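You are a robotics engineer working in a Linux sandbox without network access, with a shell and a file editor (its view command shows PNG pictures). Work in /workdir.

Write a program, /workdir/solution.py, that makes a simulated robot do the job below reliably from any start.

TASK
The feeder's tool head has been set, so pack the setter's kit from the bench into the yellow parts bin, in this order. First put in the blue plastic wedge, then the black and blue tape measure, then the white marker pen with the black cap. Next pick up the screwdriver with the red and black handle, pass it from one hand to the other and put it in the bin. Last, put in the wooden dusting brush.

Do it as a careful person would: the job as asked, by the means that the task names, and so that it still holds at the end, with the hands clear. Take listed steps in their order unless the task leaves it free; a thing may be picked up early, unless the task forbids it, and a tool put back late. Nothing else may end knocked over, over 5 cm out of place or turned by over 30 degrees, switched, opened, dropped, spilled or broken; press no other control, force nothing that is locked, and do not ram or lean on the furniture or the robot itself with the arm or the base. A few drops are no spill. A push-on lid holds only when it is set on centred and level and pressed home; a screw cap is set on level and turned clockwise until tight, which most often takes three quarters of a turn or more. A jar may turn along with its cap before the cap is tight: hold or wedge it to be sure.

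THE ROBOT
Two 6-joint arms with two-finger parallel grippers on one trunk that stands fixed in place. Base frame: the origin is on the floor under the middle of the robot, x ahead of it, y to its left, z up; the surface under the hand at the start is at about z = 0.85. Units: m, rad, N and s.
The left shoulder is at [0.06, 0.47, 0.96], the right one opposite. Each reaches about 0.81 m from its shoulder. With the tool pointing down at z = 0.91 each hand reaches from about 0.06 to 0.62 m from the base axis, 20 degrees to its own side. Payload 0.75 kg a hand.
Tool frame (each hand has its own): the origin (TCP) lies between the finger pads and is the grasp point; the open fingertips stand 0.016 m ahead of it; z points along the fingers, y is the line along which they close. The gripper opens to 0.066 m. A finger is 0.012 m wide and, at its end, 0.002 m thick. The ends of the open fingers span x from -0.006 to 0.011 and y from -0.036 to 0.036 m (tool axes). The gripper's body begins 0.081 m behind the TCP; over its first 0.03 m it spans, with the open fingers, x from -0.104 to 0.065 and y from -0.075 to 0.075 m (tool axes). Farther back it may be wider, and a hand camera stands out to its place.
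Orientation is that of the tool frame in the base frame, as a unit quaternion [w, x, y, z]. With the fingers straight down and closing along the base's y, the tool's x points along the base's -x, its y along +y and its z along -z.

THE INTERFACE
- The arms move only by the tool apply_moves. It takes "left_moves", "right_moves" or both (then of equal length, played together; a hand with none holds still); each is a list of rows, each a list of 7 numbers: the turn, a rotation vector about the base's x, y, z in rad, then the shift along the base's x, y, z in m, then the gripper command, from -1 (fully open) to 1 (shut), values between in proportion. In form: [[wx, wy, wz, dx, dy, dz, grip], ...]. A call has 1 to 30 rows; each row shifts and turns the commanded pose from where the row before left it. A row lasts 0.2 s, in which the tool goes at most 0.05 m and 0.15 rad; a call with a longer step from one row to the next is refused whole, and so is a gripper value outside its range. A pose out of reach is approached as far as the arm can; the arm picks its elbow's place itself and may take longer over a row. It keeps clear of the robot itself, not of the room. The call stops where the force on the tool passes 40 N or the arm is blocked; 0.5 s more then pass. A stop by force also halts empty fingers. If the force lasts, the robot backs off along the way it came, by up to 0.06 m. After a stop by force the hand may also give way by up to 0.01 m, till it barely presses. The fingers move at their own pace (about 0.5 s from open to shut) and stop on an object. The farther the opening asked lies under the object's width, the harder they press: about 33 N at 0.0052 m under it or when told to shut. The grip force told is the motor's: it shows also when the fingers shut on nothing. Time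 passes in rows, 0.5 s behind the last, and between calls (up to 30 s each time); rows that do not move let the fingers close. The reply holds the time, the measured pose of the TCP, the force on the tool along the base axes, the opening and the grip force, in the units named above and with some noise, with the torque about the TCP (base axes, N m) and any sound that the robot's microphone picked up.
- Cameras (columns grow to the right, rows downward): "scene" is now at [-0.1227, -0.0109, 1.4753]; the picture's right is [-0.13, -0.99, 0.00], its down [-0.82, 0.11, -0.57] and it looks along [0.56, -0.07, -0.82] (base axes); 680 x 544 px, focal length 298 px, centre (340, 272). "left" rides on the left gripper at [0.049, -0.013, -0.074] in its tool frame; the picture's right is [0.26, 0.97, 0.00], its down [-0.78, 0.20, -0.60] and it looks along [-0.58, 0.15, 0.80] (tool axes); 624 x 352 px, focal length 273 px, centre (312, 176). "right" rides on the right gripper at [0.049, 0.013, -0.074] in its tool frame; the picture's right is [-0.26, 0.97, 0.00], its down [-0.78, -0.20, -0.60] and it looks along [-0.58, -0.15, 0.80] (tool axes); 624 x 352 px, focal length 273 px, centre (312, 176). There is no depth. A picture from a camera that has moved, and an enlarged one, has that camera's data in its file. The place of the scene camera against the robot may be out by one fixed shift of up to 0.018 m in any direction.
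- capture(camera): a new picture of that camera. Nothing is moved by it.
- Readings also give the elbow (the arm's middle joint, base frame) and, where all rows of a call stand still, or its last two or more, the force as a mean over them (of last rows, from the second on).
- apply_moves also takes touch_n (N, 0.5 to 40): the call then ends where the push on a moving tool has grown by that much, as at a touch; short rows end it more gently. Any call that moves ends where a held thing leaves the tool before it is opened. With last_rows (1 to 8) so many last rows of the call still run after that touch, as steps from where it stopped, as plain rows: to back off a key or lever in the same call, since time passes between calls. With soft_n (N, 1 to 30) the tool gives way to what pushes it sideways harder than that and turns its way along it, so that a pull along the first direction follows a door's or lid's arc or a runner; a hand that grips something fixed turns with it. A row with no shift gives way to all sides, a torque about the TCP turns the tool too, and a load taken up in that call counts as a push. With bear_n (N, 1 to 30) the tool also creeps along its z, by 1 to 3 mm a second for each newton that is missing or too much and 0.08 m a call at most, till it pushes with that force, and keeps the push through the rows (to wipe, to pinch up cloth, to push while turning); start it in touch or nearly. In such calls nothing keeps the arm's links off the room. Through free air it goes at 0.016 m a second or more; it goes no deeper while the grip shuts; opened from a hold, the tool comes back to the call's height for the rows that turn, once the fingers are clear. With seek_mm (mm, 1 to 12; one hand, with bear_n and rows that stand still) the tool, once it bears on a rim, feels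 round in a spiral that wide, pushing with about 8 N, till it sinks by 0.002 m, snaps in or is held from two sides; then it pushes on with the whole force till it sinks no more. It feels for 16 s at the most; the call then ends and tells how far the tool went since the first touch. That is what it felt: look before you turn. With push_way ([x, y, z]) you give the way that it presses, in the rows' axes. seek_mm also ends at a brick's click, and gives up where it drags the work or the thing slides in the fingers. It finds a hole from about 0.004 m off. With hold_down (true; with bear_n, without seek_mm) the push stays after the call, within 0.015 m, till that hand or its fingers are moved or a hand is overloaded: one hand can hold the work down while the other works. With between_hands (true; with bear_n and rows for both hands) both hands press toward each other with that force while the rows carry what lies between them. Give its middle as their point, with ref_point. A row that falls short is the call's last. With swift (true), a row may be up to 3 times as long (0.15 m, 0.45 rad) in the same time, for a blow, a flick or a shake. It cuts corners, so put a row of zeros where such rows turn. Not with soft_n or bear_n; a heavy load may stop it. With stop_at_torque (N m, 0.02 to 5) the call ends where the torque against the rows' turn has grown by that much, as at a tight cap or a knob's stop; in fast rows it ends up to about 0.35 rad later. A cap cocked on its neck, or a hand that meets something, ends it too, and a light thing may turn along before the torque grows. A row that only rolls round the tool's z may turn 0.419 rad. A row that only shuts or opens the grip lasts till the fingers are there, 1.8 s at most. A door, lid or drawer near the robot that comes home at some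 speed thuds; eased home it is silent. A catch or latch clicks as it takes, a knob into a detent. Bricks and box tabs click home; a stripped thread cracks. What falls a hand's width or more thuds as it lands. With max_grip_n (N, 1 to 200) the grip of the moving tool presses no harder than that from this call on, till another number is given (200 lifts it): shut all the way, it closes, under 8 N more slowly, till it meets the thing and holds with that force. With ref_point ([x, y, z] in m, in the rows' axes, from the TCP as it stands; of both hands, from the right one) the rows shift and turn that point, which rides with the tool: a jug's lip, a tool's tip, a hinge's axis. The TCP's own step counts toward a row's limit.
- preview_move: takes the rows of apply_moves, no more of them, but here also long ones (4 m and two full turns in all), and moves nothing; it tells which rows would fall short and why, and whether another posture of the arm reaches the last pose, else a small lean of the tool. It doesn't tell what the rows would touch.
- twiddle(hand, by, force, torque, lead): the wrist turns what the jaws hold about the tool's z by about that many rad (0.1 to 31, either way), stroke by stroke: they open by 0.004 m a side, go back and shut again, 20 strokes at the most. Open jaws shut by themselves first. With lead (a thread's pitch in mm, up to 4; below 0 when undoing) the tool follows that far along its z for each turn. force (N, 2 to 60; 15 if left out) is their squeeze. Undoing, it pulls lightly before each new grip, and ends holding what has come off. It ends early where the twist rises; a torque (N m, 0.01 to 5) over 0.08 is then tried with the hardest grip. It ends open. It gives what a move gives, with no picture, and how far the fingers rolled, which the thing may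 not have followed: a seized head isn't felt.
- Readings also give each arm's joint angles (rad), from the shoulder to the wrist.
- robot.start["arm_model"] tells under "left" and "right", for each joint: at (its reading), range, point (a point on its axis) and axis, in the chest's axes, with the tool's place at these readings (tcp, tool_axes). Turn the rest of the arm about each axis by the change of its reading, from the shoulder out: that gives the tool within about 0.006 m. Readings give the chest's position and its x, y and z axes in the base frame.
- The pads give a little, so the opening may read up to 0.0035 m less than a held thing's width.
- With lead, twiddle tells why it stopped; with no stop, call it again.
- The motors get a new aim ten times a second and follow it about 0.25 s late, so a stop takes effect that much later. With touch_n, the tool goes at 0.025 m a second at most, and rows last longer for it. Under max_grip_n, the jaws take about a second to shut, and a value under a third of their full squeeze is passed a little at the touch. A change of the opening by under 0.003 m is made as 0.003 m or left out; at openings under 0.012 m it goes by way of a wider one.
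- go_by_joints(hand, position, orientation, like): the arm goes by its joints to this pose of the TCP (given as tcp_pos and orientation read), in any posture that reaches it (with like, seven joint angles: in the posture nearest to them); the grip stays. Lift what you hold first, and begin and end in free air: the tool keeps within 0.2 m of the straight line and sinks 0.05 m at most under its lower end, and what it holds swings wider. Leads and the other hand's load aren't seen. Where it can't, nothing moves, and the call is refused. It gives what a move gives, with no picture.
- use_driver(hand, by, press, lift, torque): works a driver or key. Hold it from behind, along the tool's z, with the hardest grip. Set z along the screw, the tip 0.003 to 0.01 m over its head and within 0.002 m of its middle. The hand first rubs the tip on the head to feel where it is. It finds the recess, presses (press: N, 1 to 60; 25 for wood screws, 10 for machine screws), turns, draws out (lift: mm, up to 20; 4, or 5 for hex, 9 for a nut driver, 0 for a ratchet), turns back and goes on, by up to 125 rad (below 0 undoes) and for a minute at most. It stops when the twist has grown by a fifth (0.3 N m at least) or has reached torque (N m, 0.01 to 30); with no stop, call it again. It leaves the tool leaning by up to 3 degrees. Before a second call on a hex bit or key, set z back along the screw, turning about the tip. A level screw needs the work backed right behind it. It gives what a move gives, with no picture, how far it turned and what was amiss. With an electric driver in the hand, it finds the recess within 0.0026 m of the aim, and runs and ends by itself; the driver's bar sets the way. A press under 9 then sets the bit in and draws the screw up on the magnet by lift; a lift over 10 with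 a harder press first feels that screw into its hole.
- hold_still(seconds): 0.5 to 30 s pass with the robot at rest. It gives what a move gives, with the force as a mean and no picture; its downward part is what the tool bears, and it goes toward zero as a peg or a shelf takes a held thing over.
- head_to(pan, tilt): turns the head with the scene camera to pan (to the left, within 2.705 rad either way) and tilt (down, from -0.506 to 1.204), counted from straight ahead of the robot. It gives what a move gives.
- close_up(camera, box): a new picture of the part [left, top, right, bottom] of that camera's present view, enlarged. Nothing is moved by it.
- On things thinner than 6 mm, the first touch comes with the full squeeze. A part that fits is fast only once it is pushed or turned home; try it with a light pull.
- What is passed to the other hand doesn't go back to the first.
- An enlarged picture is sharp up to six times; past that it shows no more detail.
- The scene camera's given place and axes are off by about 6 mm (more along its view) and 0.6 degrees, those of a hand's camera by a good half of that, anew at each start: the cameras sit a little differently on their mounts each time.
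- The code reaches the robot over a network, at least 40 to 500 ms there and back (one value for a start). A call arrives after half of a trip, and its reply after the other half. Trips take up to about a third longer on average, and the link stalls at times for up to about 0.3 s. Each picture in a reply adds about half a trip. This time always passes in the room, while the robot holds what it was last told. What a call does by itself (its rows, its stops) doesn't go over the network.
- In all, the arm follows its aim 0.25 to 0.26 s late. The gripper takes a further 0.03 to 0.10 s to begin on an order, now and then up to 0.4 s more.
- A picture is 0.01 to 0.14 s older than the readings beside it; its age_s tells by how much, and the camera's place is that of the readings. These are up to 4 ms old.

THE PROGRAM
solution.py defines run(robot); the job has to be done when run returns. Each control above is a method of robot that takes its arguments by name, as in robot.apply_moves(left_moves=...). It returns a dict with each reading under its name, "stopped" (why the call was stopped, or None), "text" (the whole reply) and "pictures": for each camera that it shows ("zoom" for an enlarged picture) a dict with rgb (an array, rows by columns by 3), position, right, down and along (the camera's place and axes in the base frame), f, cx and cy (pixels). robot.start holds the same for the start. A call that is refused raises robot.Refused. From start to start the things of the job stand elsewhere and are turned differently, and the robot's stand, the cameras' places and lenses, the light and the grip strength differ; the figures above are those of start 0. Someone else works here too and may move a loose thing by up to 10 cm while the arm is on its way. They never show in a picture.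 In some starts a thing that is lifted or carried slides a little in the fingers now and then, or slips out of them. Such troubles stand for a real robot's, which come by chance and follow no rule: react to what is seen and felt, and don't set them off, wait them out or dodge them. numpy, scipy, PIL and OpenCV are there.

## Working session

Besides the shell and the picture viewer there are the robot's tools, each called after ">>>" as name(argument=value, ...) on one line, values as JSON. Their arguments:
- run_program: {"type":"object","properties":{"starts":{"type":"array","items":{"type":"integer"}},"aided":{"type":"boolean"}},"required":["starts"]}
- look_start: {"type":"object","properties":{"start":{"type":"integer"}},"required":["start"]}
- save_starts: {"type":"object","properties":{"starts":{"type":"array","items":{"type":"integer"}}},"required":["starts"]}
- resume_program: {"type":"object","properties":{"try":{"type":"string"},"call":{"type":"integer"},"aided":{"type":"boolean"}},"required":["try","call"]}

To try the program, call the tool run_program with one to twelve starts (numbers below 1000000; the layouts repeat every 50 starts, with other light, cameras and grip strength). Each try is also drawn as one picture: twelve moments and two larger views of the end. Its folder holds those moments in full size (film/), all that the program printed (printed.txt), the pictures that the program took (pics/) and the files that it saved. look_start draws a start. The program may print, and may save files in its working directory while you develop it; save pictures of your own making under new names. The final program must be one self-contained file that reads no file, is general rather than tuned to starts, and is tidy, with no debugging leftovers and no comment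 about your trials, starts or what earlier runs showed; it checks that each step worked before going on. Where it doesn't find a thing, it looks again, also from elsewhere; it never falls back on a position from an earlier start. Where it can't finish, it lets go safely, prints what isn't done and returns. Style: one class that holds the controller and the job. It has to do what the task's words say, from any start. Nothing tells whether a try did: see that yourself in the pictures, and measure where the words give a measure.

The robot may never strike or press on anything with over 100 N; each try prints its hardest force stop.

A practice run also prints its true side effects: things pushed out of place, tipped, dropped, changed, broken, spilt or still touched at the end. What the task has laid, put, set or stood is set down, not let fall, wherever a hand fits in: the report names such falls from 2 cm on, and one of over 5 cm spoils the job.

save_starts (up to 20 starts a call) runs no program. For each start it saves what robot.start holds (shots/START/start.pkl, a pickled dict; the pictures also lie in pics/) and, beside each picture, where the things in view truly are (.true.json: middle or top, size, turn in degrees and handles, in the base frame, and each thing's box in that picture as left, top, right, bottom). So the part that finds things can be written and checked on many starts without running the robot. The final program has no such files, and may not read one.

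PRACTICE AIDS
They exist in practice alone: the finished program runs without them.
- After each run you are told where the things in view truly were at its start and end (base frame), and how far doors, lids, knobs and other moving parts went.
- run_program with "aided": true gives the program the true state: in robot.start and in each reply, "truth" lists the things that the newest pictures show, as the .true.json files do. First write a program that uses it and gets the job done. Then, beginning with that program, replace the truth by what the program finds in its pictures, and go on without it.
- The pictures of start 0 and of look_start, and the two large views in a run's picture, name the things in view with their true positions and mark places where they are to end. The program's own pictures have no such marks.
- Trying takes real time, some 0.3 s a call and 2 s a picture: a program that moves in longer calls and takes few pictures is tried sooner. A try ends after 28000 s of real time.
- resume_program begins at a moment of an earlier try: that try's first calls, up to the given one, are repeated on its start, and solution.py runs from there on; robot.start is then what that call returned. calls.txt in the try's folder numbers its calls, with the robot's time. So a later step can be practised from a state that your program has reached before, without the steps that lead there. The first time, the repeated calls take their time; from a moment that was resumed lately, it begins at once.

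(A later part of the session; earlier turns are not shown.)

```bash
cd /workdir/dev; cat p3_vision.py
```

```text
from p2_model import *
#---8<---


# ---------------------------------------------------------------- pictures

TILE = 0.16


def camera_pose(picture):
    axes = np.stack([picture[key] for key in ("right", "down", "along")], 1)
    return pose(picture["position"], Rotation.from_matrix(axes).as_rotvec())


def make_view(picture):
    """A picture with its camera, a soft mask for each colour of the kit, and masks for what is out of sight."""
    rgb = cv2.GaussianBlur(np.asarray(picture["rgb"], np.float32), (0, 0), 0.7)
    return Record(camera=camera_pose(picture), f=picture["f"], centre=np.array([picture["cx"], picture["cy"]]) - 0.5,
                  rgb=rgb, colours=colour_masks(rgb, bench_colour(rgb)),
                  blind=np.zeros(rgb.shape[:2], np.uint8), hidden=np.zeros(rgb.shape[:2], np.uint8))


def bench_colour(rgb):
    """The colour of the grey bench top, which serves as the picture's white."""
    pixels = rgb[::4, ::4].reshape(-1, 3) + 1
    level = pixels.mean(1)
    grey = (np.ptp(pixels, axis=1) < 0.3 * pixels.max(1)) & (level > 0.55 * np.percentile(level, 90))
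    if grey.mean() < 0.02:
        return np.full(3, max(np.percentile(pixels.max(1), 90), 60.0))
    white = np.median(pixels[grey], axis=0)
    unclipped = grey & (pixels.max(1) < 250)
    if unclipped.mean() > 0.02:
        white = white.mean() * np.median(pixels[unclipped] / level[unclipped, None], axis=0)
    return white


def ramp(x, start, end):
    return np.clip((x - start) / (end - start), 0, 1)


def colour_masks(rgb, white):
    r, g, b = np.moveaxis((rgb + 6) / (white + 6), -1, 0).astype(np.float32)
    warm, sunny, level = np.log(r / g), np.log(g / b), np.maximum(np.maximum(r, g), b)
    lit = ramp(level, 0.15, 0.28)
    masks = {
        "blue": ramp(-warm - sunny, 0.2, 0.45) * lit,
        "yellow": ramp(sunny - warm, 0.3, 0.5) * ramp(warm, -0.15, -0.05) * lit,
        "wood": ramp(warm, 0.08, 0.17) * ramp(warm, 0.6, 0.45) * ramp(sunny, 0.12, 0.22)
        * ramp(sunny - warm, 0.45, 0.28) * lit,
        "red": ramp(warm, 0.35, 0.6) * ramp(sunny - warm, 0.0, -0.2) * lit,
    }
    plain = ramp(np.abs(warm) + np.abs(sunny), 0.5, 0.3)
    masks["dark"] = ramp(level, 0.68, 0.45) * np.maximum(plain, 1 - lit)
    label = cv2.morphologyEx(masks["blue"], cv2.MORPH_CLOSE, np.ones((19, 19)))
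    masks["case"] = np.max([ramp(level, 0.68, 0.45) * ramp(sunny, 0.5, 0.3) * ramp(warm, 0.5, 0.3), 1 - lit, label], 0)
    masks["white"] = ramp(level, 0.55, 0.8) * plain
    masks["steel"] = plain
    return masks


def project(view, points):
    local = apply(inverse(view.camera), points)
    return view.centre + view.f * local[..., :2] / np.maximum(local[..., 2:], 0.005)


def before_lens(view, T, points):
    """The corners of a convex part at the pose T, cut off where it reaches behind the camera."""
    depth = apply(inverse(view.camera) @ T, points)[:, 2] - 0.01
    front, back = depth > 0, depth <= 0
    share = (depth[front, None] / (depth[front, None] - depth[back]))[..., None]
    return np.vstack([points[front], (points[front, None] * (1 - share) + points[back] * share).reshape(-1, 3)])


def sample(image, pixels, outside=0):
    """The image's values at these (column, row) places; pixels is a grid of them."""
    return cv2.remap(image, pixels.astype(np.float32), None, cv2.INTER_LINEAR, borderValue=outside)


def paint(mask, pixels, value=1):
    """Fills the convex hull of these pixels."""
    hull = cv2.convexHull(np.round(np.clip(pixels, -8000, 8000) * 8).astype(np.int32))
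    cv2.fillConvexPoly(mask, hull, value, shift=3)


def inside(polygon, pixels):
    """Which pixels lie in the convex polygon, whose corners are in OpenCV's order."""
    side = np.roll(polygon, -1, 0) - polygon
    offset = pixels[:, None] - polygon
    return np.all(side[:, 0] * offset[..., 1] - side[:, 1] * offset[..., 0] >= 0, axis=1)


def outline(view, parts, T):
    """The visible outline of each part: (colour, points in the thing's frame, pixels, outward normals)."""
    hulls = []
    for colour, vertices in parts:
        vertices = before_lens(view, T, vertices)
        if len(vertices) > 3:
            pixels = project(view, apply(T, vertices))
            order = cv2.convexHull(pixels.astype(np.float32), returnPoints=False)[:, 0]
            depth = np.linalg.norm(apply(T, vertices).mean(0) - view.camera[:3, 3])
            hulls.append((colour, vertices[order], pixels[order], depth))
    height, width = view.hidden.shape
    for colour, vertices, polygon, depth in hulls:
        if colour in ("white", "steel") or len(vertices) < 3:
            continue
        side = np.roll(polygon, -1, 0) - polygon
        length = np.linalg.norm(side, axis=1)
        ends = np.cumsum(length)
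        along = np.linspace(0, ends[-1], int(np.clip(ends[-1] / 5, 12, 1500)), endpoint=False)
        edge = np.searchsorted(ends, along, side="right")
        share = 1 - (ends[edge] - along) / np.maximum(length[edge], 1e-9)
        far = apply(inverse(view.camera) @ T, vertices)[:, 2]
        share = share * far[edge] / (share * far[edge] + (1 - share) * np.roll(far, -1)[edge])
        points = vertices[edge] + share[:, None] * (np.roll(vertices, -1, 0) - vertices)[edge]
        pixels = project(view, apply(T, points))
        normals = unit(side[edge, ::-1] * [1, -1])
        seen = np.all((pixels > 3) & (pixels < [width - 4, height - 4]), axis=1)
        for other_colour, _, other, other_depth in hulls:
            if other is not polygon and (other_colour == colour or other_depth < depth):
                seen &= ~inside(other, pixels + 2 * normals)
        if seen.any():
            yield colour, points[seen], pixels[seen], normals[seen]


def find_edges(view, colour, pixels, normals, reach):
    """Looks along each normal for where the colour ends: (offset in pixels, found, open to view)."""
    half = 4
    steps = np.arange(-reach - half, reach + half + 1)
    line = pixels[:, None] + steps[:, None] * normals[:, None]
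    blocked = sample(view.hidden, line, 1) > 0
    total = np.cumsum(np.pad(sample(view.colours[colour], line), ((0, 0), (1, 0))), axis=1)
    k = np.arange(half, len(steps) - half)
    drop = (total[:, k] - total[:, k - half] - total[:, k + half + 1] + total[:, k + 1]) / half
    shut = np.cumsum(np.pad(blocked, ((0, 0), (1, 0))), axis=1)
    free = shut[:, k + half + 1] == shut[:, k - half]
    best = np.argmax(drop * free * (1 - 0.4 * np.abs(steps[k]) / reach), axis=1)
    rows = np.arange(len(pixels))
    found = (drop * free)[rows, best] > 0.3
    # The edge itself lies where the picture changes fastest.
    fine = steps[k][best][:, None] + np.arange(-3, 3.1, 0.5)
    profile = sample(view.rgb, pixels[:, None] + fine[..., None] * normals[:, None])
    slope = np.einsum("nkc,nc->nk", np.diff(profile, axis=1), unit(profile[:, -1] - profile[:, 0]))
    weight = np.maximum(slope - 0.5 * slope.max(1, keepdims=True), 0) + 1e-9
    return (weight * (fine[:, :-1] + 0.25)).sum(1) / weight.sum(1), found, free[:, reach]


def fit(view, parts, guess, spread, reaches, frame=None):
    """Lays a shape's outline on the picture's edges, by a shift and a turn about the frame.

    spread is the standard deviation expected of these six numbers; reaches tells how many pixels far the edges are
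    sought, round by round. Returns the pose, the share of the visible outline that matched, and what the edges
    alone say of the six numbers (reading, with its covariance).
    """
    frame = pose(guess[:3, 3]) if frame is None else frame
    spread, x = np.asarray(spread, float), np.zeros(6)
    grain = max(1.0, 0.0005 * view.f / np.linalg.norm(guess[:3, 3] - view.camera[:3, 3]))

    def placed(x):
        return frame @ pose((x * spread)[..., :3], (x * spread)[..., 3:]) @ inverse(frame) @ guess

    for reach in reaches:
        marks = [(points, pixels, normals, *find_edges(view, colour, pixels, normals, reach))
                 for colour, points, pixels, normals in outline(view, parts, placed(x))]
        if sum(mark[4].sum() for mark in marks) < 8:
            return Record(guess=guess, pose=guess, matched=0.0)
        points, pixels, normals, offset, found, free = (np.concatenate(column) for column in zip(*marks))
        moved = project(view, apply(placed(x + 1e-3 * np.eye(6)), points[found])) - pixels[found]
        jacobian, error, step = (moved * normals[found]).sum(-1).T / 1e-3, -offset[found], np.zeros(6)
        for scale in (reach, reach / 2, reach / 3, reach / 4):
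            weight = 1 / (1 + ((error + jacobian @ step) / max(scale, grain)) ** 2) ** 2 / (2 * grain + reach / 4) ** 2
            information = jacobian.T @ (weight[:, None] * jacobian) + np.eye(6)
            step = -np.linalg.solve(information, jacobian.T @ (weight * error) + x)
        x = x + step
    matched = (np.abs(error + jacobian @ step) < 2.2 * grain).sum() / (free | found).sum()
    doubt = np.linalg.inv(information - 0.99 * np.eye(6))
    return Record(guess=guess, pose=placed(x), matched=matched, reading=spread * (doubt @ information @ x),
                  covariance=doubt * np.outer(spread, spread))


def draw_shape(parts, T, eye, to_pixels, size):
    """For each colour of a shape, the mask of where it shows from this eye point."""
    colours, canvas = sorted({colour for colour, _ in parts}), np.zeros(size, np.uint8)
    placed = [(colour, apply(T, points)) for colour, points in parts]
    for colour, points in sorted(placed, key=lambda part: -np.linalg.norm(part[1].mean(0) - eye)):
        paint(canvas, to_pixels(points), 1 + colours.index(colour))
    return {colour: (canvas == 1 + index).astype(np.uint8) for index, colour in enumerate(colours)}


def judge(view, name, sighting, strict=False):
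    """Adds to a sighting how much of the thing is open to view, and how well that part agrees with the picture.

    A strict judge also wants to see both the black and the blue of the tape measure's case.
    """
    height, width = view.hidden.shape
    parts = [(colour, before_lens(view, sighting.pose, points)) for colour, points in SHAPES[name]]
    masks = draw_shape([part for part in parts if len(part[1])], sighting.pose, view.camera[:3, 3],
                       lambda points: project(view, points), (height, width))
    areas = [(view.colours[colour][(mask > 0) & (view.hidden == 0)], colour) for colour, mask in masks.items()]
    fills = [values.mean() for values, colour in areas if len(values) > 30 and colour != "steel"]
    if strict and "case" in masks and fills:
        area = (masks["case"] > 0) & (view.hidden == 0)
        fills += [15 * view.colours["blue"][area].mean(), 1.5 * view.colours["dark"][area].mean()]
    sighting.shown = (sample(view.hidden, project(view, apply(sighting.pose, CLOUDS[name]))[None], 1) == 0).mean()
    sighting.quality = sighting.matched * ramp(min(fills, default=0.0), 0.1, 0.5)
    return sighting


def likely_poses(view, name, rest, places):
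    """Slides drawings of a thing over the picture, laid flat on the bench, in tiles around these places.

    Returns (score, pose) for the best spot of each tile and heading.
    """
    parts, eye, level = SHAPES[name], view.camera[:3, 3], rest[2, 3]
    cell = 0.006 if name == "bin" else 0.003
    half, slack = 40, round(TILE / 2 / cell) + 2
    steps = cell * np.arange(-half - slack, half + slack + 1)
    results = []
    for place in places:
        middle = np.array([place[0], place[1], level])
        pixels = project(view, middle + np.stack(np.meshgrid(steps, steps, [0.0]), -1)[:, :, 0])
        visible = sample(view.hidden, pixels, 1) == 0
        evidence = {colour: (sample(view.colours[colour], pixels) - 0.5) * visible for colour, _ in parts}
        if (evidence[parts[0][0]][half // 2:-half // 2, half // 2:-half // 2] > 0).sum() < 8:
            continue

        def to_cells(points):
            flat = eye + (points - eye) * (eye[2] - level) / np.maximum(eye[2] - points[:, 2:], 0.01)
            return (flat - middle)[:, :2] / cell + half

        for yaw in np.radians(np.arange(0, 360, 10)):
            T = pose([place[0], place[1], 0], yaw * UP) @ rest
            score = best = 0.0
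            for colour, mask in draw_shape(parts, T, eye, to_cells, (2 * half + 1,) * 2).items():
                if colour != "steel":
                    around = mask if colour == "white" else cv2.dilate(mask, np.ones((7, 7), np.uint8))
                    kernel = (2.0 * mask - around).astype(np.float32) * (0.3 if colour == "white" else 1)
                    score = score + cv2.matchTemplate(evidence[colour], kernel, cv2.TM_CCORR)
                    best += np.abs(kernel).sum() / 2
            _, top, _, spot = cv2.minMaxLoc(score)
            results.append((top / best, shifted(T, [(spot[0] - slack) * cell, (spot[1] - slack) * cell, 0])))
    return results


def sight(view, name, guess, spread, strict=False):
    """Fits a thing near a guessed pose and judges the fit."""
    pixels_per_metre = view.f / np.linalg.norm(guess[:3, 3] - view.camera[:3, 3])
    reaches = np.geomspace(np.clip(pixels_per_metre * 0.012, 8, 30), np.clip(pixels_per_metre * 0.002, 4, 7), 6)
    return judge(view, name, fit(view, SHAPES[name], guess, spread, reaches.round().astype(int)), strict)


def search(view, name, rests, places, spread, strict=True):
    """The best sighting of a thing that lies in one of these ways near one of these places, or None."""
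    candidates = sorted((c for rest in rests for c in likely_poses(view, name, rest, places)), key=lambda c: -c[0])
    tried, best = [], None
    for score, T in candidates:
        if len(tried) == 8 or score < max(0.2, 0.6 * candidates[0][0]):
            break
        if all(distance(T, other) > 0.02 or angle_between(T, other) > 0.4 for other in tried):
            tried.append(T)
            sighting = sight(view, name, T, spread, strict)
            sighting.merit = sighting.quality + score
            if best is None or sighting.merit > best.merit:
                best = sighting
    return best
```

```bash
cd /workdir/dev; cat p4_arm.py p5_plan.py
```

```text
from p2_model import *
#---8<---


# ---------------------------------------------------------------- arms
# Joints: waist, shoulder, elbow, forearm roll, wrist pitch, wrist roll (counted as for the right arm).

SHOULDER = {"left": np.array([0.06, 0.47, 0.96]), "right": np.array([0.06, -0.47, 0.96])}
UPPER_ARM, FOREARM, HAND_LENGTH = np.array([0.06, 0.0, 0.3]), 0.3, 0.2
EASY_REACH, FULL_REACH = 0.572, 0.589       # from shoulder to wrist; a nearly straight arm is hard to steer
JOINT_LOW = np.array([-1.9, -1.2, 0.55, -2.6, 0.3, -2.85])
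JOINT_HIGH = np.array([1.9, 1.15, 2.75, 2.6, 2.1, 2.85])


def forward(hand, joints):
    """The tool's pose at these joint angles."""
    waist, shoulder, elbow, twist, pitch, roll = np.moveaxis(joints, -1, 0)
    return (pose(SHOULDER[hand]) @ about(2, waist) @ about(1, shoulder) @ pose(UPPER_ARM) @ about(1, elbow)
            @ pose(FOREARM * UP) @ about(2, twist) @ about(1, pitch) @ about(2, roll) @ pose(HAND_LENGTH * UP))


def joints_for(hand, T):
    """The joint angles, elbow up, for a pose of the tool; out of reach the elbow comes out straight."""
    wrist = T[..., :3, 3] - HAND_LENGTH * T[..., :3, 2] - SHOULDER[hand]
    upper, crook = np.linalg.norm(UPPER_ARM), np.arctan2(UPPER_ARM[0], UPPER_ARM[2])
    bend = np.arccos(np.clip(((wrist ** 2).sum(-1) - upper ** 2 - FOREARM ** 2) / (2 * upper * FOREARM), -1, 1))
    waist = np.arctan2(wrist[..., 1], wrist[..., 0])
    shoulder = (np.arctan2(np.hypot(wrist[..., 0], wrist[..., 1]), wrist[..., 2]) - crook
                - np.arctan2(FOREARM * np.sin(bend), upper + FOREARM * np.cos(bend)))
    R = np.swapaxes(about(2, waist) @ about(1, shoulder + bend + crook), -1, -2) @ T
    return np.stack([waist, shoulder, bend + crook, np.arctan2(R[..., 1, 2], R[..., 0, 2]),
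                     np.arccos(np.clip(R[..., 2, 2], -1, 1)), np.arctan2(R[..., 2, 1], -R[..., 2, 0])], -1)


def arm_solids(hand, joints, gap):
    """Generous convex bodies, as points in the base frame, that cover an arm and its hand."""
    T = forward(hand, joints)
    elbow = apply(pose(SHOULDER[hand]) @ about(2, joints[0]) @ about(1, joints[1]), [UPPER_ARM])[0]
    wrist = T[:3, 3] - HAND_LENGTH * T[:3, 2]
    cube = block(*[(-1, 1)] * 3)
    links = [np.vstack([end + 0.042 * cube for end in ends]) for ends in ((SHOULDER[hand], elbow), (elbow, wrist))]
    parts = [apply(T, points) for _, points in HAND_BODY + finger_shape(gap, whole=True)]
    return links + [(points[:, None] + 0.005 * cube).reshape(-1, 3) for points in parts]


def joint_room(hand, T):
    """How far, in rad, the joints stay inside their comfortable range; below zero the pose is out of reach."""
    joints = joints_for(hand, T)
    return np.minimum(joints - JOINT_LOW, JOINT_HIGH - joints).min(-1)


def lead(hand, joints, way):
    """By how much the command has to lead the joints against weight and friction; way runs from -1 to 1."""
    lever = np.linalg.norm((forward(hand, joints)[..., :3, 3] - SHOULDER[hand])[..., :2], axis=-1, keepdims=True)
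    sag = np.array([0, -0.006, -0.003, 0, 0, 0]) + lever * [0, -0.038, -0.004, 0, 0, 0]
    friction = np.array([0.003, 0.003, 0.007, 0.004, 0.006, 0.004]) + lever * [0, 0.036, 0.008, 0, 0, 0]
    return sag + friction * way


def stretch(hand, T):
    """The distance from the shoulder to the wrist."""
    return np.linalg.norm(T[..., :3, 3] - HAND_LENGTH * T[..., :3, 2] - SHOULDER[hand], axis=-1)


def within_reach(hand, T, reach=EASY_REACH):
    """T, leaned about the TCP just so far that the wrist comes within reach."""
    to_shoulder = SHOULDER[hand] - T[..., :3, 3]
    span = np.linalg.norm(to_shoulder, axis=-1, keepdims=True)
    allowed = np.arccos(np.clip((span ** 2 + HAND_LENGTH ** 2 - reach ** 2) / (2 * span * HAND_LENGTH), -1, 1))
    present = np.arccos(np.clip((-T[..., :3, 2] * to_shoulder / span).sum(-1, keepdims=True), -1, 1))
    return pivot(T, unit(np.cross(to_shoulder, T[..., :3, 2])) * np.maximum(present - allowed, 0))


def line(hand, start, end, step):
    """Poses along the straight way from start to end, without the start."""
    share = np.linspace(0, 1, 2 + int(distance(start, end) / step))[1:, None]
    poses = shifted(pivot(start, share * turn_between(start, end)), share * (end - start)[:3, 3])
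    reach = (1 - share) * stretch(hand, start) + share * stretch(hand, end)
    return within_reach(hand, poses, np.clip(reach, 0.53, FULL_REACH))


def paced(hand, joints):
    """Poses, one for each row of a move, along the way through these joint angles."""
    def resampled(joints, marks, at):
        return np.stack([np.interp(at, marks, column) for column in joints.T], 1)

    fine = resampled(joints, np.arange(len(joints)), np.linspace(0, len(joints) - 1, 12 * len(joints)))
    poses = forward(hand, fine)
    rows = np.maximum(distance(poses[:-1], poses[1:]) / 0.035, angle_between(poses[:-1], poses[1:]) / 0.12)
    rows = np.concatenate([[0], np.cumsum(rows + 1e-9)])
    return forward(hand, resampled(fine, rows, np.linspace(0, rows[-1], int(rows[-1]) + 2)))
from p3_vision import *
from p4_arm import *
#---8<---


# ---------------------------------------------------------------- planning
# Costs are in metres of height that a thing is let go above its resting place; other drawbacks are weighed alike.

GRID, GRID_ORIGIN, GRID_SIZE = 0.002, np.array([-0.1, -0.9]), (900, 600)
CELLS = GRID_ORIGIN + GRID * np.stack(np.meshgrid(np.arange(GRID_SIZE[1]), np.arange(GRID_SIZE[0])), -1)
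CLUTTER = np.where(CELLS[..., 0] > 0.6, BENCH + 0.05, BENCH).astype(np.float32)
DOWN = about(1, np.pi)
FULL_GAP, PINCH = 0.066, 0.008              # the widest opening, and how far ahead of the TCP things are gripped
BIN_FLOOR, BIN_RIM, BIN_INSIDE = BENCH + 0.004, BENCH + 0.125, np.array([0.07, 0.111])
EASY_FALL, SAFE_FALL = 0.034, 0.044         # how far the middle of a thing may sink when it is let go
BIN_MOUTH = block((-0.0716, 0.0716), (-0.1139, 0.1139), [0.0618])
PLACE_RANGES = [(-0.05, 0.05), (-0.095, 0.095), (-3.3, 3.3), (-0.9, 0.9), (-1.0, 1.0)]


def widened(heights, margin):
    size = 2 * round(margin / GRID) + 1
    return cv2.dilate(heights, cv2.getStructuringElement(cv2.MORPH_ELLIPSE, (size, size)))


def relief(things, margin, ground=BENCH):
    """A height map of the ground with these (name, pose) things on it, each widened by the margin."""
    heights = np.full(GRID_SIZE, ground, np.float32)
    for points in (apply(T, part) for name, T in things for _, part in SHAPES[name]):
        under = np.zeros(GRID_SIZE, np.uint8)
        paint(under, (points[:, :2] - GRID_ORIGIN) / GRID)
        under, faces = under > 0, ConvexHull(points).equations
        faces = faces[faces[:, 2] > 0.2]
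        tops = -(CELLS[under] @ faces[:, :2].T + faces[:, 3]) / faces[:, 2]
        heights[under] = np.maximum(heights[under], tops.min(1, initial=points[:, 2].max()))
    return widened(heights, margin)


def headroom(heights, T, points):
    """How far the points, at the poses T, could sink before they touch the height map."""
    world = T[..., :3, :].astype(np.float32) @ np.vstack([points.T, np.ones(len(points))]).astype(np.float32)
    column, row = (np.clip((world[..., i, :] - float(GRID_ORIGIN[i])) / GRID + 0.5, 0, GRID_SIZE[1 - i] - 1)
                   .astype(np.int32) for i in (0, 1))
    return (world[..., 2, :] - heights[row, column]).min(-1)


def settled(name, P, heights):
    """The pose in which a thing comes to rest on the height map when it sinks and tips from P."""
    rest = max(resting_poses(name), key=lambda rest: rest[2, :3] @ P[2, :3])
    poses = pivot(pose(P[:3, 3] * [1, 1, 0], heading(P) * UP) @ rest,
                  np.outer(np.linspace(-0.6, 0.6, 61), unit(np.cross(UP, P[:3, 0]))))
    poses = shifted(poses, -np.outer(headroom(heights, poses, CLOUDS[name]), UP))
    return poses[apply(poses, [[HOLDS[name].balance, 0, 0]])[:, 0, 2].argmin()]


def minimise(cost, ranges, rng, count=400, rounds=100):
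    """Differential evolution among neighbours; cost takes an array for each parameter. Returns the best, and its cost."""
    low, high = np.transpose(ranges)

    def costs_of(trials):
        return cost(*(low + trials * (high - low)).T)

    trials = rng.random((30 * count, len(low)))
    trials = trials[np.argsort(costs_of(trials))[:count]]
    costs, each = costs_of(trials), np.arange(count)
    for _ in range(rounds):
        near = cKDTree(trials).query(trials, k=25)[1]
        leader, one, other = (trials[near[each, k]] for k in (costs[near].argmin(1), *rng.integers(0, 25, (2, count))))
        step = rng.uniform(0.3, 0.9, (count, 1)) * (leader - trials + one - other) + rng.normal(0, 0.004, trials.shape)
        children = np.clip(trials + step * (rng.random(trials.shape) < 0.8), 0, 1)
        new_costs = costs_of(children)
        trials, costs = np.where((new_costs < costs)[:, None], children, trials), np.minimum(new_costs, costs)
    return low + trials[costs.argmin()] * (high - low), float(costs.min())


def strain(hand, T):
    """A penalty for poses that the arm can't take, and a little one for those that it can only just take."""
    beyond = np.maximum(stretch(hand, T)[..., None] - [EASY_REACH, FULL_REACH], 0)
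    return beyond @ [0.25, 10] + np.maximum(-joint_room(hand, T), 0)


def strain_from_above(hand, T):
    """A penalty for poses that the arm can't take, or can't come down to."""
    return strain(hand, T) + strain(hand, within_reach(hand, shifted(T, 0.12 * UP)))


def gripping(point, pitch, flip):
    """The tool's pose that holds this point between the fingertips, from above and closing along y."""
    return pose(point) @ about(1, pitch) @ about(2, np.pi * (flip > 0)) @ DOWN @ pose(-PINCH * UP)


def grasp_poses(name, P, along, pitch, roll, flip):
    """Grasps of a thing that lies at P: the tool's poses, and the thing's pose in the tool once it is gripped."""
    point = apply(P, np.multiply.outer(along, [1, 0, 0])) + HOLDS[name].level * P[2, 2] * UP
    point[:, 2] = np.maximum(point[:, 2], BENCH + 0.0025 + 0.008 * (np.cos(pitch) + np.abs(np.sin(pitch))))
    level, hand = pose(point) @ about(2, heading(P)), gripping(np.zeros(3), pitch, flip)
    return level @ about(0, roll) @ hand, inverse(level @ hand) @ P


def fresh_hold(name, along, pitch, flip):
    """A thing's pose in the tool when it is gripped at this place on its axis."""
    return inverse(gripping(np.multiply.outer(along, [1, 0, 0]) + HOLDS[name].level * UP, pitch, flip))


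def pinched(hold):
    """Where on its x axis a held thing is gripped."""
    return apply(inverse(hold), [PINCH * UP])[..., 0, 0]


def width_between_fingers(name, hold):
    """The width of a thing where it is gripped; hold is its pose in the tool frame."""
    points = apply(hold, CLOUDS[name])
    return float(np.ptp(points[np.argsort(np.hypot(points[:, 0], points[:, 2] - PINCH))[:30], 1]))


def hold_cost(name, along, pitch):
    """How unsteady a hold is."""
    return HOLDS[name].droop * (along - HOLDS[name].balance) ** 2 + 0.012 * pitch ** 2


def grasp_cost(hand, bench, G, roll):
    """How awkward these grasps are among the things on the bench."""
    clash = np.maximum(-0.002 - headroom(bench.heights, G, hand_cloud(bench.gap)), 0)
    clash += np.maximum(0.015 - headroom(bench.cluttered, G, BODY_CLOUD), 0)
    return 0.03 * np.abs(roll) + 0.1 * roll ** 2 + 10 * clash + strain_from_above(hand, G)


def placing(hand, name, hold, pit, x, y, yaw, slope, roll):
    """Lowers a held thing into a pit as far as it and the hand go: the tool's poses, their costs, the fall left.

    The last five parameters give the thing's place and attitude in the pit's frame; with no roll the fingers close
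    along a level line.
    """
    side = hold[..., 1, :3] * np.sign(-hold[..., :1, 0])
    attitude = about(1, slope) @ about(0, roll - np.arctan2(side[..., 2], side[..., 1]))
    inner = pose(np.stack([x, y, 0 * x], -1)) @ about(2, yaw) @ attitude
    P = pit.pose @ inner
    T = P @ inverse(hold)
    under_thing = headroom(pit.heights, P, CLOUDS[name])
    sink = np.minimum(under_thing, headroom(pit.heights, T, hand_cloud(pit.gap)) - 0.001)
    T = shifted(T, -np.multiply.outer(sink, UP))
    outside = np.abs(apply(inner, CLOUDS[name][:24])[..., :2]).max(-2) - pit.inside
    fall = P[..., 2, 3] - sink - pit.lowest
    cost = fall + 2 * np.maximum(fall - EASY_FALL, 0) + 0.2 * (under_thing - sink) + 0.004 * (slope ** 2 + roll ** 2)
    cost += pit.aside * (0.15 - np.abs(x) - np.abs(y)) + pit.lengthwise * np.abs(np.cos(yaw))
    return T, cost + 5 * np.maximum(outside, 0).sum(-1) + strain_from_above(hand, T), fall


def backed(T, by):
    """T drawn back along the fingers."""
    return T @ pose(-by * UP)


def room_between_hands(giver_hold, taker_hold, rolls):
    """For each roll of the taker about the held thing's axis, how close the two hands come during the pass."""
    giver = cKDTree(apply(inverse(giver_hold), np.vstack([hand_cloud(0.03), hand_cloud(FULL_GAP)])))
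    points = np.vstack([hand_cloud(0.03)] + [hand_cloud(FULL_GAP) - back * UP for back in (0, 0.015, 0.03, 0.06)])
    return np.array([giver.query(apply(about(0, roll) @ inverse(taker_hold), points))[0].min() for roll in rolls])
```

```bash
cd /workdir/dev; sed -n 1,400p p6_job.py
```

```text
from p5_plan import *
#---8<---


# ---------------------------------------------------------------- the job

KIT = {"wedge": "blue wedge", "tape": "tape measure", "marker": "marker pen", "screwdriver": "screwdriver",
       "brush": "dusting brush"}
OTHER = {"left": "right", "right": "left"}
PARKED = {hand: pose([0.25, SHOULDER[hand][1], 1.16]) @ DOWN for hand in OTHER}
SAFE_HEIGHT = BIN_RIM + 0.035
HANDLE_ENDS = [(-0.064, -0.054), (-0.024, -0.014)]      # the two places where the screwdriver is held for the pass
BENCH_TILES = np.array([(x, y) for x in np.arange(0.24, 0.8, TILE) for y in np.arange(-0.64, 0.65, TILE)])

# What is estimated: each arm's joint offsets, the scene camera's shift and turn, each thing's x, y and heading.
SLOTS = {"left": slice(0, 6), "right": slice(6, 12), "scene": slice(12, 18),
         **{name: slice(18 + 3 * i, 21 + 3 * i) for i, name in enumerate(SHAPES)}}
JOINT_DOUBT, JOINT_DRIFT = np.radians([0.8, 0.9, 0.9, 2.2, 2.2, 2.2]), np.radians([0.08, 0.12, 0.12, 0.25, 0.25, 0.25])
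SCENE_DOUBT, PLACE_DOUBT = np.array([0.011, 0.011, 0.013, 0.01, 0.01, 0.01]), np.array([0.05, 0.05, 0.3])
SIGHT_DOUBT = np.array([0.001, 0.001, 0.001, 0.005, 0.005, 0.005])
HOLD_DOUBT, SLIP_DOUBT = [0.003, 0.001, 0.0015, 0.015, 0.05, 0.015], [0.008, 0.001, 0.005, 0.02, 0.15, 0.02]


class KitPacker:
    """Packs the setter's kit into the parts bin."""

    def __init__(self, robot):
        self.robot, self.readings = robot, robot.start
        self.rng = np.random.default_rng(0)
        self.gaps = dict.fromkeys(OTHER, FULL_GAP)      # the openings last asked for
        self.commands = {}                              # the joint angles last asked for
        self.held = dict.fromkeys(OTHER)                # for each hand, the name and the hold of what it carries
        self.poses = {}                                 # the bin, and the things that lie on the bench
        self.packed = {}                                # the things in the bin, with their poses in its frame
        self.reserved = []                              # places in the bin that are kept for a later thing
        self.felt = []                                  # places in the bin where a load met something unseen
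        self.taker = None                               # the hand that the screwdriver has been passed to
        self.regrasps = dict.fromkeys(KIT, 2)           # how often a thing may still be set down for a better hold
        self.errors = np.zeros(18)
        self.covariance = np.diag(np.concatenate([JOINT_DOUBT, JOINT_DOUBT, SCENE_DOUBT] + [PLACE_DOUBT] * 6) ** 2)
        self.given_mounts = {hand: inverse(self.reported(hand)) @ camera_pose(robot.start["pictures"][hand])
                             for hand in OTHER}
        self.mounts, self.mount_match = dict(self.given_mounts), dict.fromkeys(OTHER, 0.7)
        self.vouched = set()                            # things that a close look misses although they are there
        self.ruled_out = []                             # places where the scene camera took something else for a thing
        self.practised = set()                          # the hands whose cameras have seen the bin
        self.scene = None                               # the scene camera's whole view

    # ------------------------------------------------------------ moving

    def reported(self, hand):
        w, x, y, z = self.readings[hand + "_orientation"]
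        return pose(self.readings[hand + "_tcp_pos"], Rotation.from_quat([x, y, z, w]).as_rotvec())

    def joints(self, hand):
        return joints_for(hand, self.reported(hand)) + self.errors[SLOTS[hand]]

    def tool(self, hand):
        """Where the tool truly is."""
        return forward(hand, self.joints(hand))

    def gap(self, hand):
        return self.readings[hand + "_finger_gap"]

    def holding(self, hand):
        return self.held[hand] is not None and self.gap(hand) > 0.003

    def outer_points(self, hand):
        """The hand and what it carries, as points in the tool frame."""
        points, held = hand_cloud(self.gap(hand)), self.held[hand]
        return np.vstack([points, apply(held.hold, CLOUDS[held.name])]) if held else points

    def send(self, hand, rows):
        """Plays rows of turns and shifts. False if they were stopped or fell short."""
        grip = 1 - 2 * self.gaps[hand] / FULL_GAP
        moves = [[float(value) for value in (*row, grip)] for row in rows]
        self.readings = self.robot.apply_moves(**{hand + "_moves": moves})
        return self.readings["stopped"] is None and "out of reach" not in self.readings["text"]

    def open_to(self, hand, gap):
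        """Sets the fingers' opening; 0 grips."""
        self.gaps[hand] = min(gap, FULL_GAP)
        for _ in range(4):
            before = self.gap(hand)
            self.send(hand, np.zeros((3, 6)))
            if min(abs(self.gap(hand) - before), abs(self.gap(hand) - self.gaps[hand])) < 0.002:
                break

    def reset_command(self, hand):
        """Makes the pose that the arm is told to hold a known one: the pose that it is in."""
        self.commands[hand] = joints_for(hand, self.reported(hand))
        self.readings = self.robot.go_by_joints(hand=hand, position=self.readings[hand + "_tcp_pos"],
                                                orientation=self.readings[hand + "_orientation"],
                                                like=self.readings[hand + "_joint angles"])

    def follow(self, hand, path):
        """Moves through these true poses, each joint's command leading it by what it lags. False if it was stopped."""
        joints = np.vstack([self.joints(hand), joints_for(hand, np.asarray(path))]) - self.errors[SLOTS[hand]]
        ways = np.clip(np.diff(joints, axis=0) / 0.003, -1, 1)
        commands = np.vstack([self.commands[hand], joints + lead(hand, joints, np.vstack([ways[0], ways]))])
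        poses = paced(hand, commands)
        self.commands[hand] = commands[-1]
        for first in range(0, len(poses) - 1, 30):
            part = poses[first:first + 31]
            rows = np.hstack([turn_between(part[:-1], part[1:]), np.diff(part[:, :3, 3], axis=0)])
            if not self.send(hand, rows):
                self.reset_command(hand)
                return False
        return True

    def pressing(self, hand):
        """Whether the tool stays further above its command than friction could hold it."""
        return (self.reported(hand) - forward(hand, self.commands[hand]))[2, 3] > 0.006

    def settle(self, hand, goal, tolerance=0.002):
        """Works off what the soft joints leave of a move."""
        aim = goal
        for _ in range(3):
            if distance(self.tool(hand), goal) < tolerance or self.pressing(hand):
                break
            aim = shifted(aim, np.clip(0.6 * (goal - self.tool(hand))[:3, 3], -0.003, 0.003))
            self.follow(hand, [within_reach(hand, aim, FULL_REACH)])

    def ease_to(self, hand, goal):
        """Goes straight to a pose in short stages, and stops where the tool is held back. Returns what is left."""
        stages = line(hand, self.tool(hand), goal, 0.005)
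        for stage in np.vstack([stages[-4::-3][::-1], stages[-3:]]):
            if not self.follow(hand, [stage]) or self.pressing(hand) or distance(self.tool(hand), stage) > 0.02:
                break
        else:
            self.settle(hand, goal)
        return distance(self.tool(hand), goal)

    def aloft(self, hand, T):
        """T raised till the hand and its load would pass over the bin."""
        for _ in range(3):
            lack = np.maximum(SAFE_HEIGHT - apply(T, self.outer_points(hand))[..., 2].min(-1), 0)
            T = within_reach(hand, shifted(T, np.multiply.outer(lack, UP)))
        return T

    def rise(self, hand):
        now = self.tool(hand)
        self.follow(hand, line(hand, now, self.aloft(hand, shifted(now, 0.01 * UP)), 0.015))

    def draw_back(self, hand, by):
        self.follow(hand, line(hand, self.tool(hand), backed(self.tool(hand), by), 0.01))

    def travel(self, hand, goal, clearance=0.03):
        """Goes to a pose in free air, over whatever stands in the way. False if the load was lost or it is stuck."""
        heights = relief(self.poses.items(), 0.7 * clearance)
        for _ in range(3):
            now = self.tool(hand)
            path = forward(hand, np.linspace(self.joints(hand), joints_for(hand, goal), 24))
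            if headroom(heights, path, self.outer_points(hand)).min() < clearance:
                first, last = self.aloft(hand, now), self.aloft(hand, goal)
                across = forward(hand, np.linspace(joints_for(hand, first), joints_for(hand, last), 24))
                path = np.vstack([line(hand, now, first, 0.015), self.aloft(hand, across), line(hand, last, goal, 0.015)])
            arrived = self.follow(hand, path)
            if self.held[hand] and not self.holding(hand):
                return False
            if arrived:
                return True
        return False

    def park(self, hand):
        """Takes a hand out of the way; with a load it stays well over the bench."""
        goal = self.aloft(hand, shifted(PARKED[hand], [0.13, 0, -0.1])) if self.held[hand] else PARKED[hand]
        if distance(self.tool(hand), goal) > 0.04:
            self.travel(hand, goal)

    # ------------------------------------------------------------ seeing

    def camera(self, view, errors):
        """Where a view was truly taken from, given these errors."""
        own = errors[..., SLOTS[view.source]]
        if view.source == "scene":
            return view.given @ pose(own[..., :3], own[..., 3:])
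        return forward(view.source, view.joints + own) @ self.mounts[view.source]

    def hand_view(self, hand):
        view = make_view(self.robot.capture(camera=hand)["pictures"][hand])
        view.source, view.joints = hand, joints_for(hand, view.camera @ inverse(self.given_mounts[hand]))
        if self.mount_match[hand] < 0.95 and self.gap(hand) > FULL_GAP - 0.002:
            self.measure_mount(view)
        view.camera = self.mounts[hand]
        for _, points in finger_shape(self.gap(hand), whole=True):
            paint(view.blind, project(view, points))
        view.blind = cv2.dilate(view.blind, np.ones((9, 9), np.uint8))
        self.covariance[SLOTS[hand], SLOTS[hand]] += np.diag(JOINT_DRIFT ** 2)
        return view

    def measure_mount(self, view):
        """Finds how a hand's camera sits, from the open fingers in its picture."""
        hand = view.source
        view.camera, view.hidden = self.given_mounts[hand], np.ones_like(view.blind)
        view.hidden[:-72, 70:-70] = 0
        seen = fit(view, finger_shape(self.gap(hand)), np.eye(4), [0.002, 0.002, 0.004] + [0.003] * 3,
                   (24, 14, 8, 5, 4), frame=view.camera)
        if seen.matched > self.mount_match[hand]:
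            self.mounts[hand], self.mount_match[hand] = inverse(seen.pose) @ view.camera, seen.matched

    def scene_view(self, points=None):
        """The scene camera's picture, enlarged to show these points if any are given."""
        if points is None:
            picture = self.robot.capture(camera="scene")["pictures"]["scene"]
        else:
            pixels, size = project(self.scene, points), np.array(self.scene.blind.shape[::-1])
            half = size / 2 * np.clip((np.ptp(pixels, axis=0) / size).max(), 0.25, 1)
            middle = np.clip((pixels.min(0) + pixels.max(0)) / 2, half, size - half)
            box = [int(edge) for edge in (*(middle - half), *(middle + half))]
            picture = self.robot.close_up(camera="scene", box=box)["pictures"]["zoom"]
        view = make_view(picture)
        view.source, view.given = "scene", view.camera
        view.camera = self.camera(view, self.errors)
        for hand in OTHER:
            for points in arm_solids(hand, self.joints(hand), self.gap(hand)):
                paint(view.blind, project(view, points))
        view.blind &= cv2.dilate((view.colours["dark"] > 0.1).astype(np.uint8), np.ones((7, 7), np.uint8))
        return view

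    def aim(self, view, name):
        """Readies a view for a look at one thing: whatever else is known in it counts as hidden."""
        view.camera, view.hidden = self.camera(view, self.errors), view.blind.copy()
        others = list(self.poses.items())
        others += [(held.name, self.tool(hand) @ held.hold) for hand, held in self.held.items() if held]
        carried = [held.name for held in self.held.values() if held]
        for other, T in others:
            in_front = name != "bin" and name not in carried or other in carried
            if other != name and in_front:
                middle = corners(SHAPES[other]).mean(0)
                paint(view.hidden, project(view, apply(T, middle + (corners(SHAPES[other]) - middle) * 1.06)))

    def apparent(self, view, name, guess, change):
        """How a thing would appear moved from the guess (shift and turn), were the estimate changed like this."""
        own = change[..., SLOTS[name]]
        P = pivot(shifted(self.poses[name], own * [1, 1, 0]), own * UP)
        seen = view.camera @ inverse(self.camera(view, self.errors + change[..., :18])) @ P
        return np.hstack([(seen - guess)[..., :3, 3], turn_between(guess, seen)])

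    def fuse(self, view, name, seen):
        """Improves the whole estimate by a sighting, unless the two contradict each other."""
        noise = (16 if view.source == "scene" else 4) * seen.covariance + np.diag(SIGHT_DOUBT ** 2)
        change = np.zeros(len(self.covariance))
        steps = np.vstack([change, 1e-4 * np.eye(len(change))])
        for _ in range(2):
            values = self.apparent(view, name, seen.guess, change + steps)
            jacobian = (values[1:] - values[0]).T / 1e-4
            miss = seen.reading - values[0] + jacobian @ change
            doubt = jacobian @ self.covariance @ jacobian.T + noise
            gain = self.covariance @ jacobian.T @ np.linalg.inv(doubt)
            change = gain @ miss
        seen.surprise = miss @ np.linalg.solve(doubt, miss)
        if seen.surprise > 30:
            return False
        self.covariance = self.covariance - gain @ doubt @ gain.T
        self.errors = self.errors + change[:18]
        for other, P in self.poses.items():
            self.poses[other] = pivot(shifted(P, change[SLOTS[other]] * [1, 1, 0]), change[SLOTS[other]] * UP)
        return True

    def forget_place(self, name):
        """Makes a thing's place as uncertain as before it was first seen."""
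        self.covariance[SLOTS[name], :] = self.covariance[:, SLOTS[name]] = 0
        self.covariance[SLOTS[name], SLOTS[name]] = np.diag(PLACE_DOUBT ** 2)

    def accept(self, view, name, seen):
        """Takes a sighting in; if it isn't where the thing was thought to be, the thing has been moved."""
        if name in self.poses and self.fuse(view, name, seen):
            return True
        before = dict(self.poses), self.covariance.copy()
        self.poses[name] = seen.guess
        self.forget_place(name)
        if self.fuse(view, name, seen):
            return True
        self.poses, self.covariance = before
        return False

    def spread(self, view):
        """How far a thing may appear shifted and turned from where it is looked for."""
        own = np.diag(self.covariance)[SLOTS[view.source]]
        lean = 0.02 + np.sqrt(own[3:].mean())
        return np.array([0.012, 0.012, 0.2 * lean, lean, lean, 0.12])

    def confirm(self, view, name):
        """Looks for a thing just where it is thought to be."""
        self.aim(view, name)
        seen = sight(view, name, self.poses[name], self.spread(view))
        if seen.quality < 0.65 or seen.shown < 0.25:
            return False
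        return self.accept(view, name, seen) if seen.shown > 0.55 else self.fuse(view, name, seen)

    def discover(self, view, name, places):
        """Looks for a thing around these places, lying in any way."""
        self.aim(view, name)
        rests = resting_poses(name)
        seen = search(view, name, rests[:1], places, self.spread(view))
        if len(rests) > 1 and (seen is None or seen.quality < 0.7):
            seen = search(view, name, rests, places, self.spread(view))
        if seen is None or seen.quality < 0.58 or seen.shown < 0.55:
            return False
        mistaken = any(other == name and distance(seen.pose, P) < 0.02 for other, P in self.ruled_out)
        return not (mistaken and view.source == "scene") and self.accept(view, name, seen)

    def locate(self, name, *views):
        """Looks for a thing where it was, and then as far around as someone may have moved it."""
        around = self.poses[name][:2, 3] + TILE / 2 * np.array([(-1, -1), (-1, 1), (1, -1), (1, 1)])
        return (any([self.confirm(view, name) for view in views])
                or any(self.discover(view, name, around) for view in views))

    def take_stock(self, view, *apart_from):
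        """Uses whichever known things a view shows to improve the estimate."""
        for name in list(self.poses):
            if name not in apart_from:
                self.confirm(view, name)

    def survey(self, *names):
        """Looks over both halves of the bench with the arms out of the way. True if these things are found."""
        for hand in OTHER:
            self.park(hand)
        for sides in ((-0.08, 0.62), (-0.62, 0.08)):
            view = self.scene_view(block((0.25, 0.75), sides, [BENCH]))
            places = BENCH_TILES[np.abs(BENCH_TILES[:, 1] - np.mean(sides)) < 0.42]
            for name in list(self.poses):
                if sides[0] < self.poses[name][1, 3] < sides[1]:
                    self.locate(name, view)
            for name in names:
                if name not in self.poses:
                    self.discover(view, name, places)
        return all(name in self.poses for name in names)

    def lookouts(self, hand, spot):
        """Poses from which a hand's camera looks down on a spot of the bench, well apart and the best first."""
        toward = np.arctan2(*(SHOULDER[hand][:2] - spot)[::-1])
        lean, yaw = (grid.ravel() for grid in np.meshgrid(np.arange(0, 0.9, 0.04), np.arange(-np.pi, np.pi, 0.2)))
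        rays = pose([*spot, BENCH]) @ about(2, toward) @ about(1, lean) @ about(2, yaw) @ DOWN @ pose(-0.34 * UP)
        poses = rays @ inverse(self.mounts[hand] @ about(0, 0.22))
        costs = strain(hand, poses) + 0.02 * lean + 0.02 * np.maximum(0.3 - joint_room(hand, poses), 0)
        costs += np.maximum(SAFE_HEIGHT - apply(poses, hand_cloud(FULL_GAP))[..., 2].min(-1), 0)
        while costs.min() < 0.03:
            best = costs.argmin()
            costs[np.cos(yaw - yaw[best]) > 0.6] = np.inf
            yield poses[best]

    def find(self, name):
        """Looks for a thing everywhere: with the scene camera, then from above with the hands' cameras."""
        self.survey(name)
        spots = np.array([(x, y) for y in (0.12, -0.12, 0.36, -0.36, 0.58, -0.58) for x in (0.6, 0.36)])
        if "bin" in self.poses:
            spots = spots[np.argsort(np.linalg.norm(spots - self.poses["bin"][:2, 3] - [0.12, 0], axis=1))]
        for spot in spots:
            if name in self.poses:
                return
            hand = "left" if spot[1] > 0 else "right"
            self.park(OTHER[hand])
            for T in itertools.islice(self.lookouts(hand, spot), 1):
                self.travel(hand, T)
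                view = self.hand_view(hand)
                self.take_stock(view)
                self.discover(view, name, BENCH_TILES[np.linalg.norm(BENCH_TILES - spot, axis=1) < 0.3])
        if name not in self.poses:
            raise RuntimeError(f"the {KIT.get(name, name)} is nowhere to be seen")

    def recheck(self, hand, name):
        """Looks from above for a thing that a close look has missed; if it isn't there, it has to be found anew."""
        before = self.poses[name]
        for T in itertools.islice(self.lookouts(hand, before[:2, 3]), 3):
            self.travel(hand, T)
            if self.locate(name, self.hand_view(hand)):
                if distance(self.poses[name], before) < 0.015:
                    self.vouched.add(name)
                return
        self.ruled_out.append((name, self.poses.pop(name)))

    def bin_close_up(self):
        """The scene camera's picture of the bin and of where it may have been moved to."""
        return self.scene_view(self.poses["bin"][:3, 3] + block((-0.17, 0.17), (-0.2, 0.2), [0]))

    def view_bin(self, hand, count):
        """Views of the bin from above with an empty hand, which also tell that arm's errors."""
        self.park(OTHER[hand])
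        self.open_to(hand, FULL_GAP)
        views = []
        for T in itertools.islice(self.lookouts(hand, self.poses["bin"][:2, 3]), count):
            self.travel(hand, T)
            views.append(self.hand_view(hand))
            if self.locate("bin", views[-1]):
                self.practised.add(hand)
            self.take_stock(views[-1], "bin")
        return views

    def bin_floor(self, names):
        """The height map of the bin's floor with these of its contents, without the walls."""
        return relief([(name, self.poses["bin"] @ self.packed[name]) for name in names], 0.002, BIN_FLOOR)

    def inspect(self, hand, name):
        """Looks into the bin from above and from the head, and notes how a thing lies in it. False if it isn't seen."""
        views = self.view_bin(hand, 2)
        self.park(hand)
        views.append(self.bin_close_up())
        self.locate("bin", views[-1])
```

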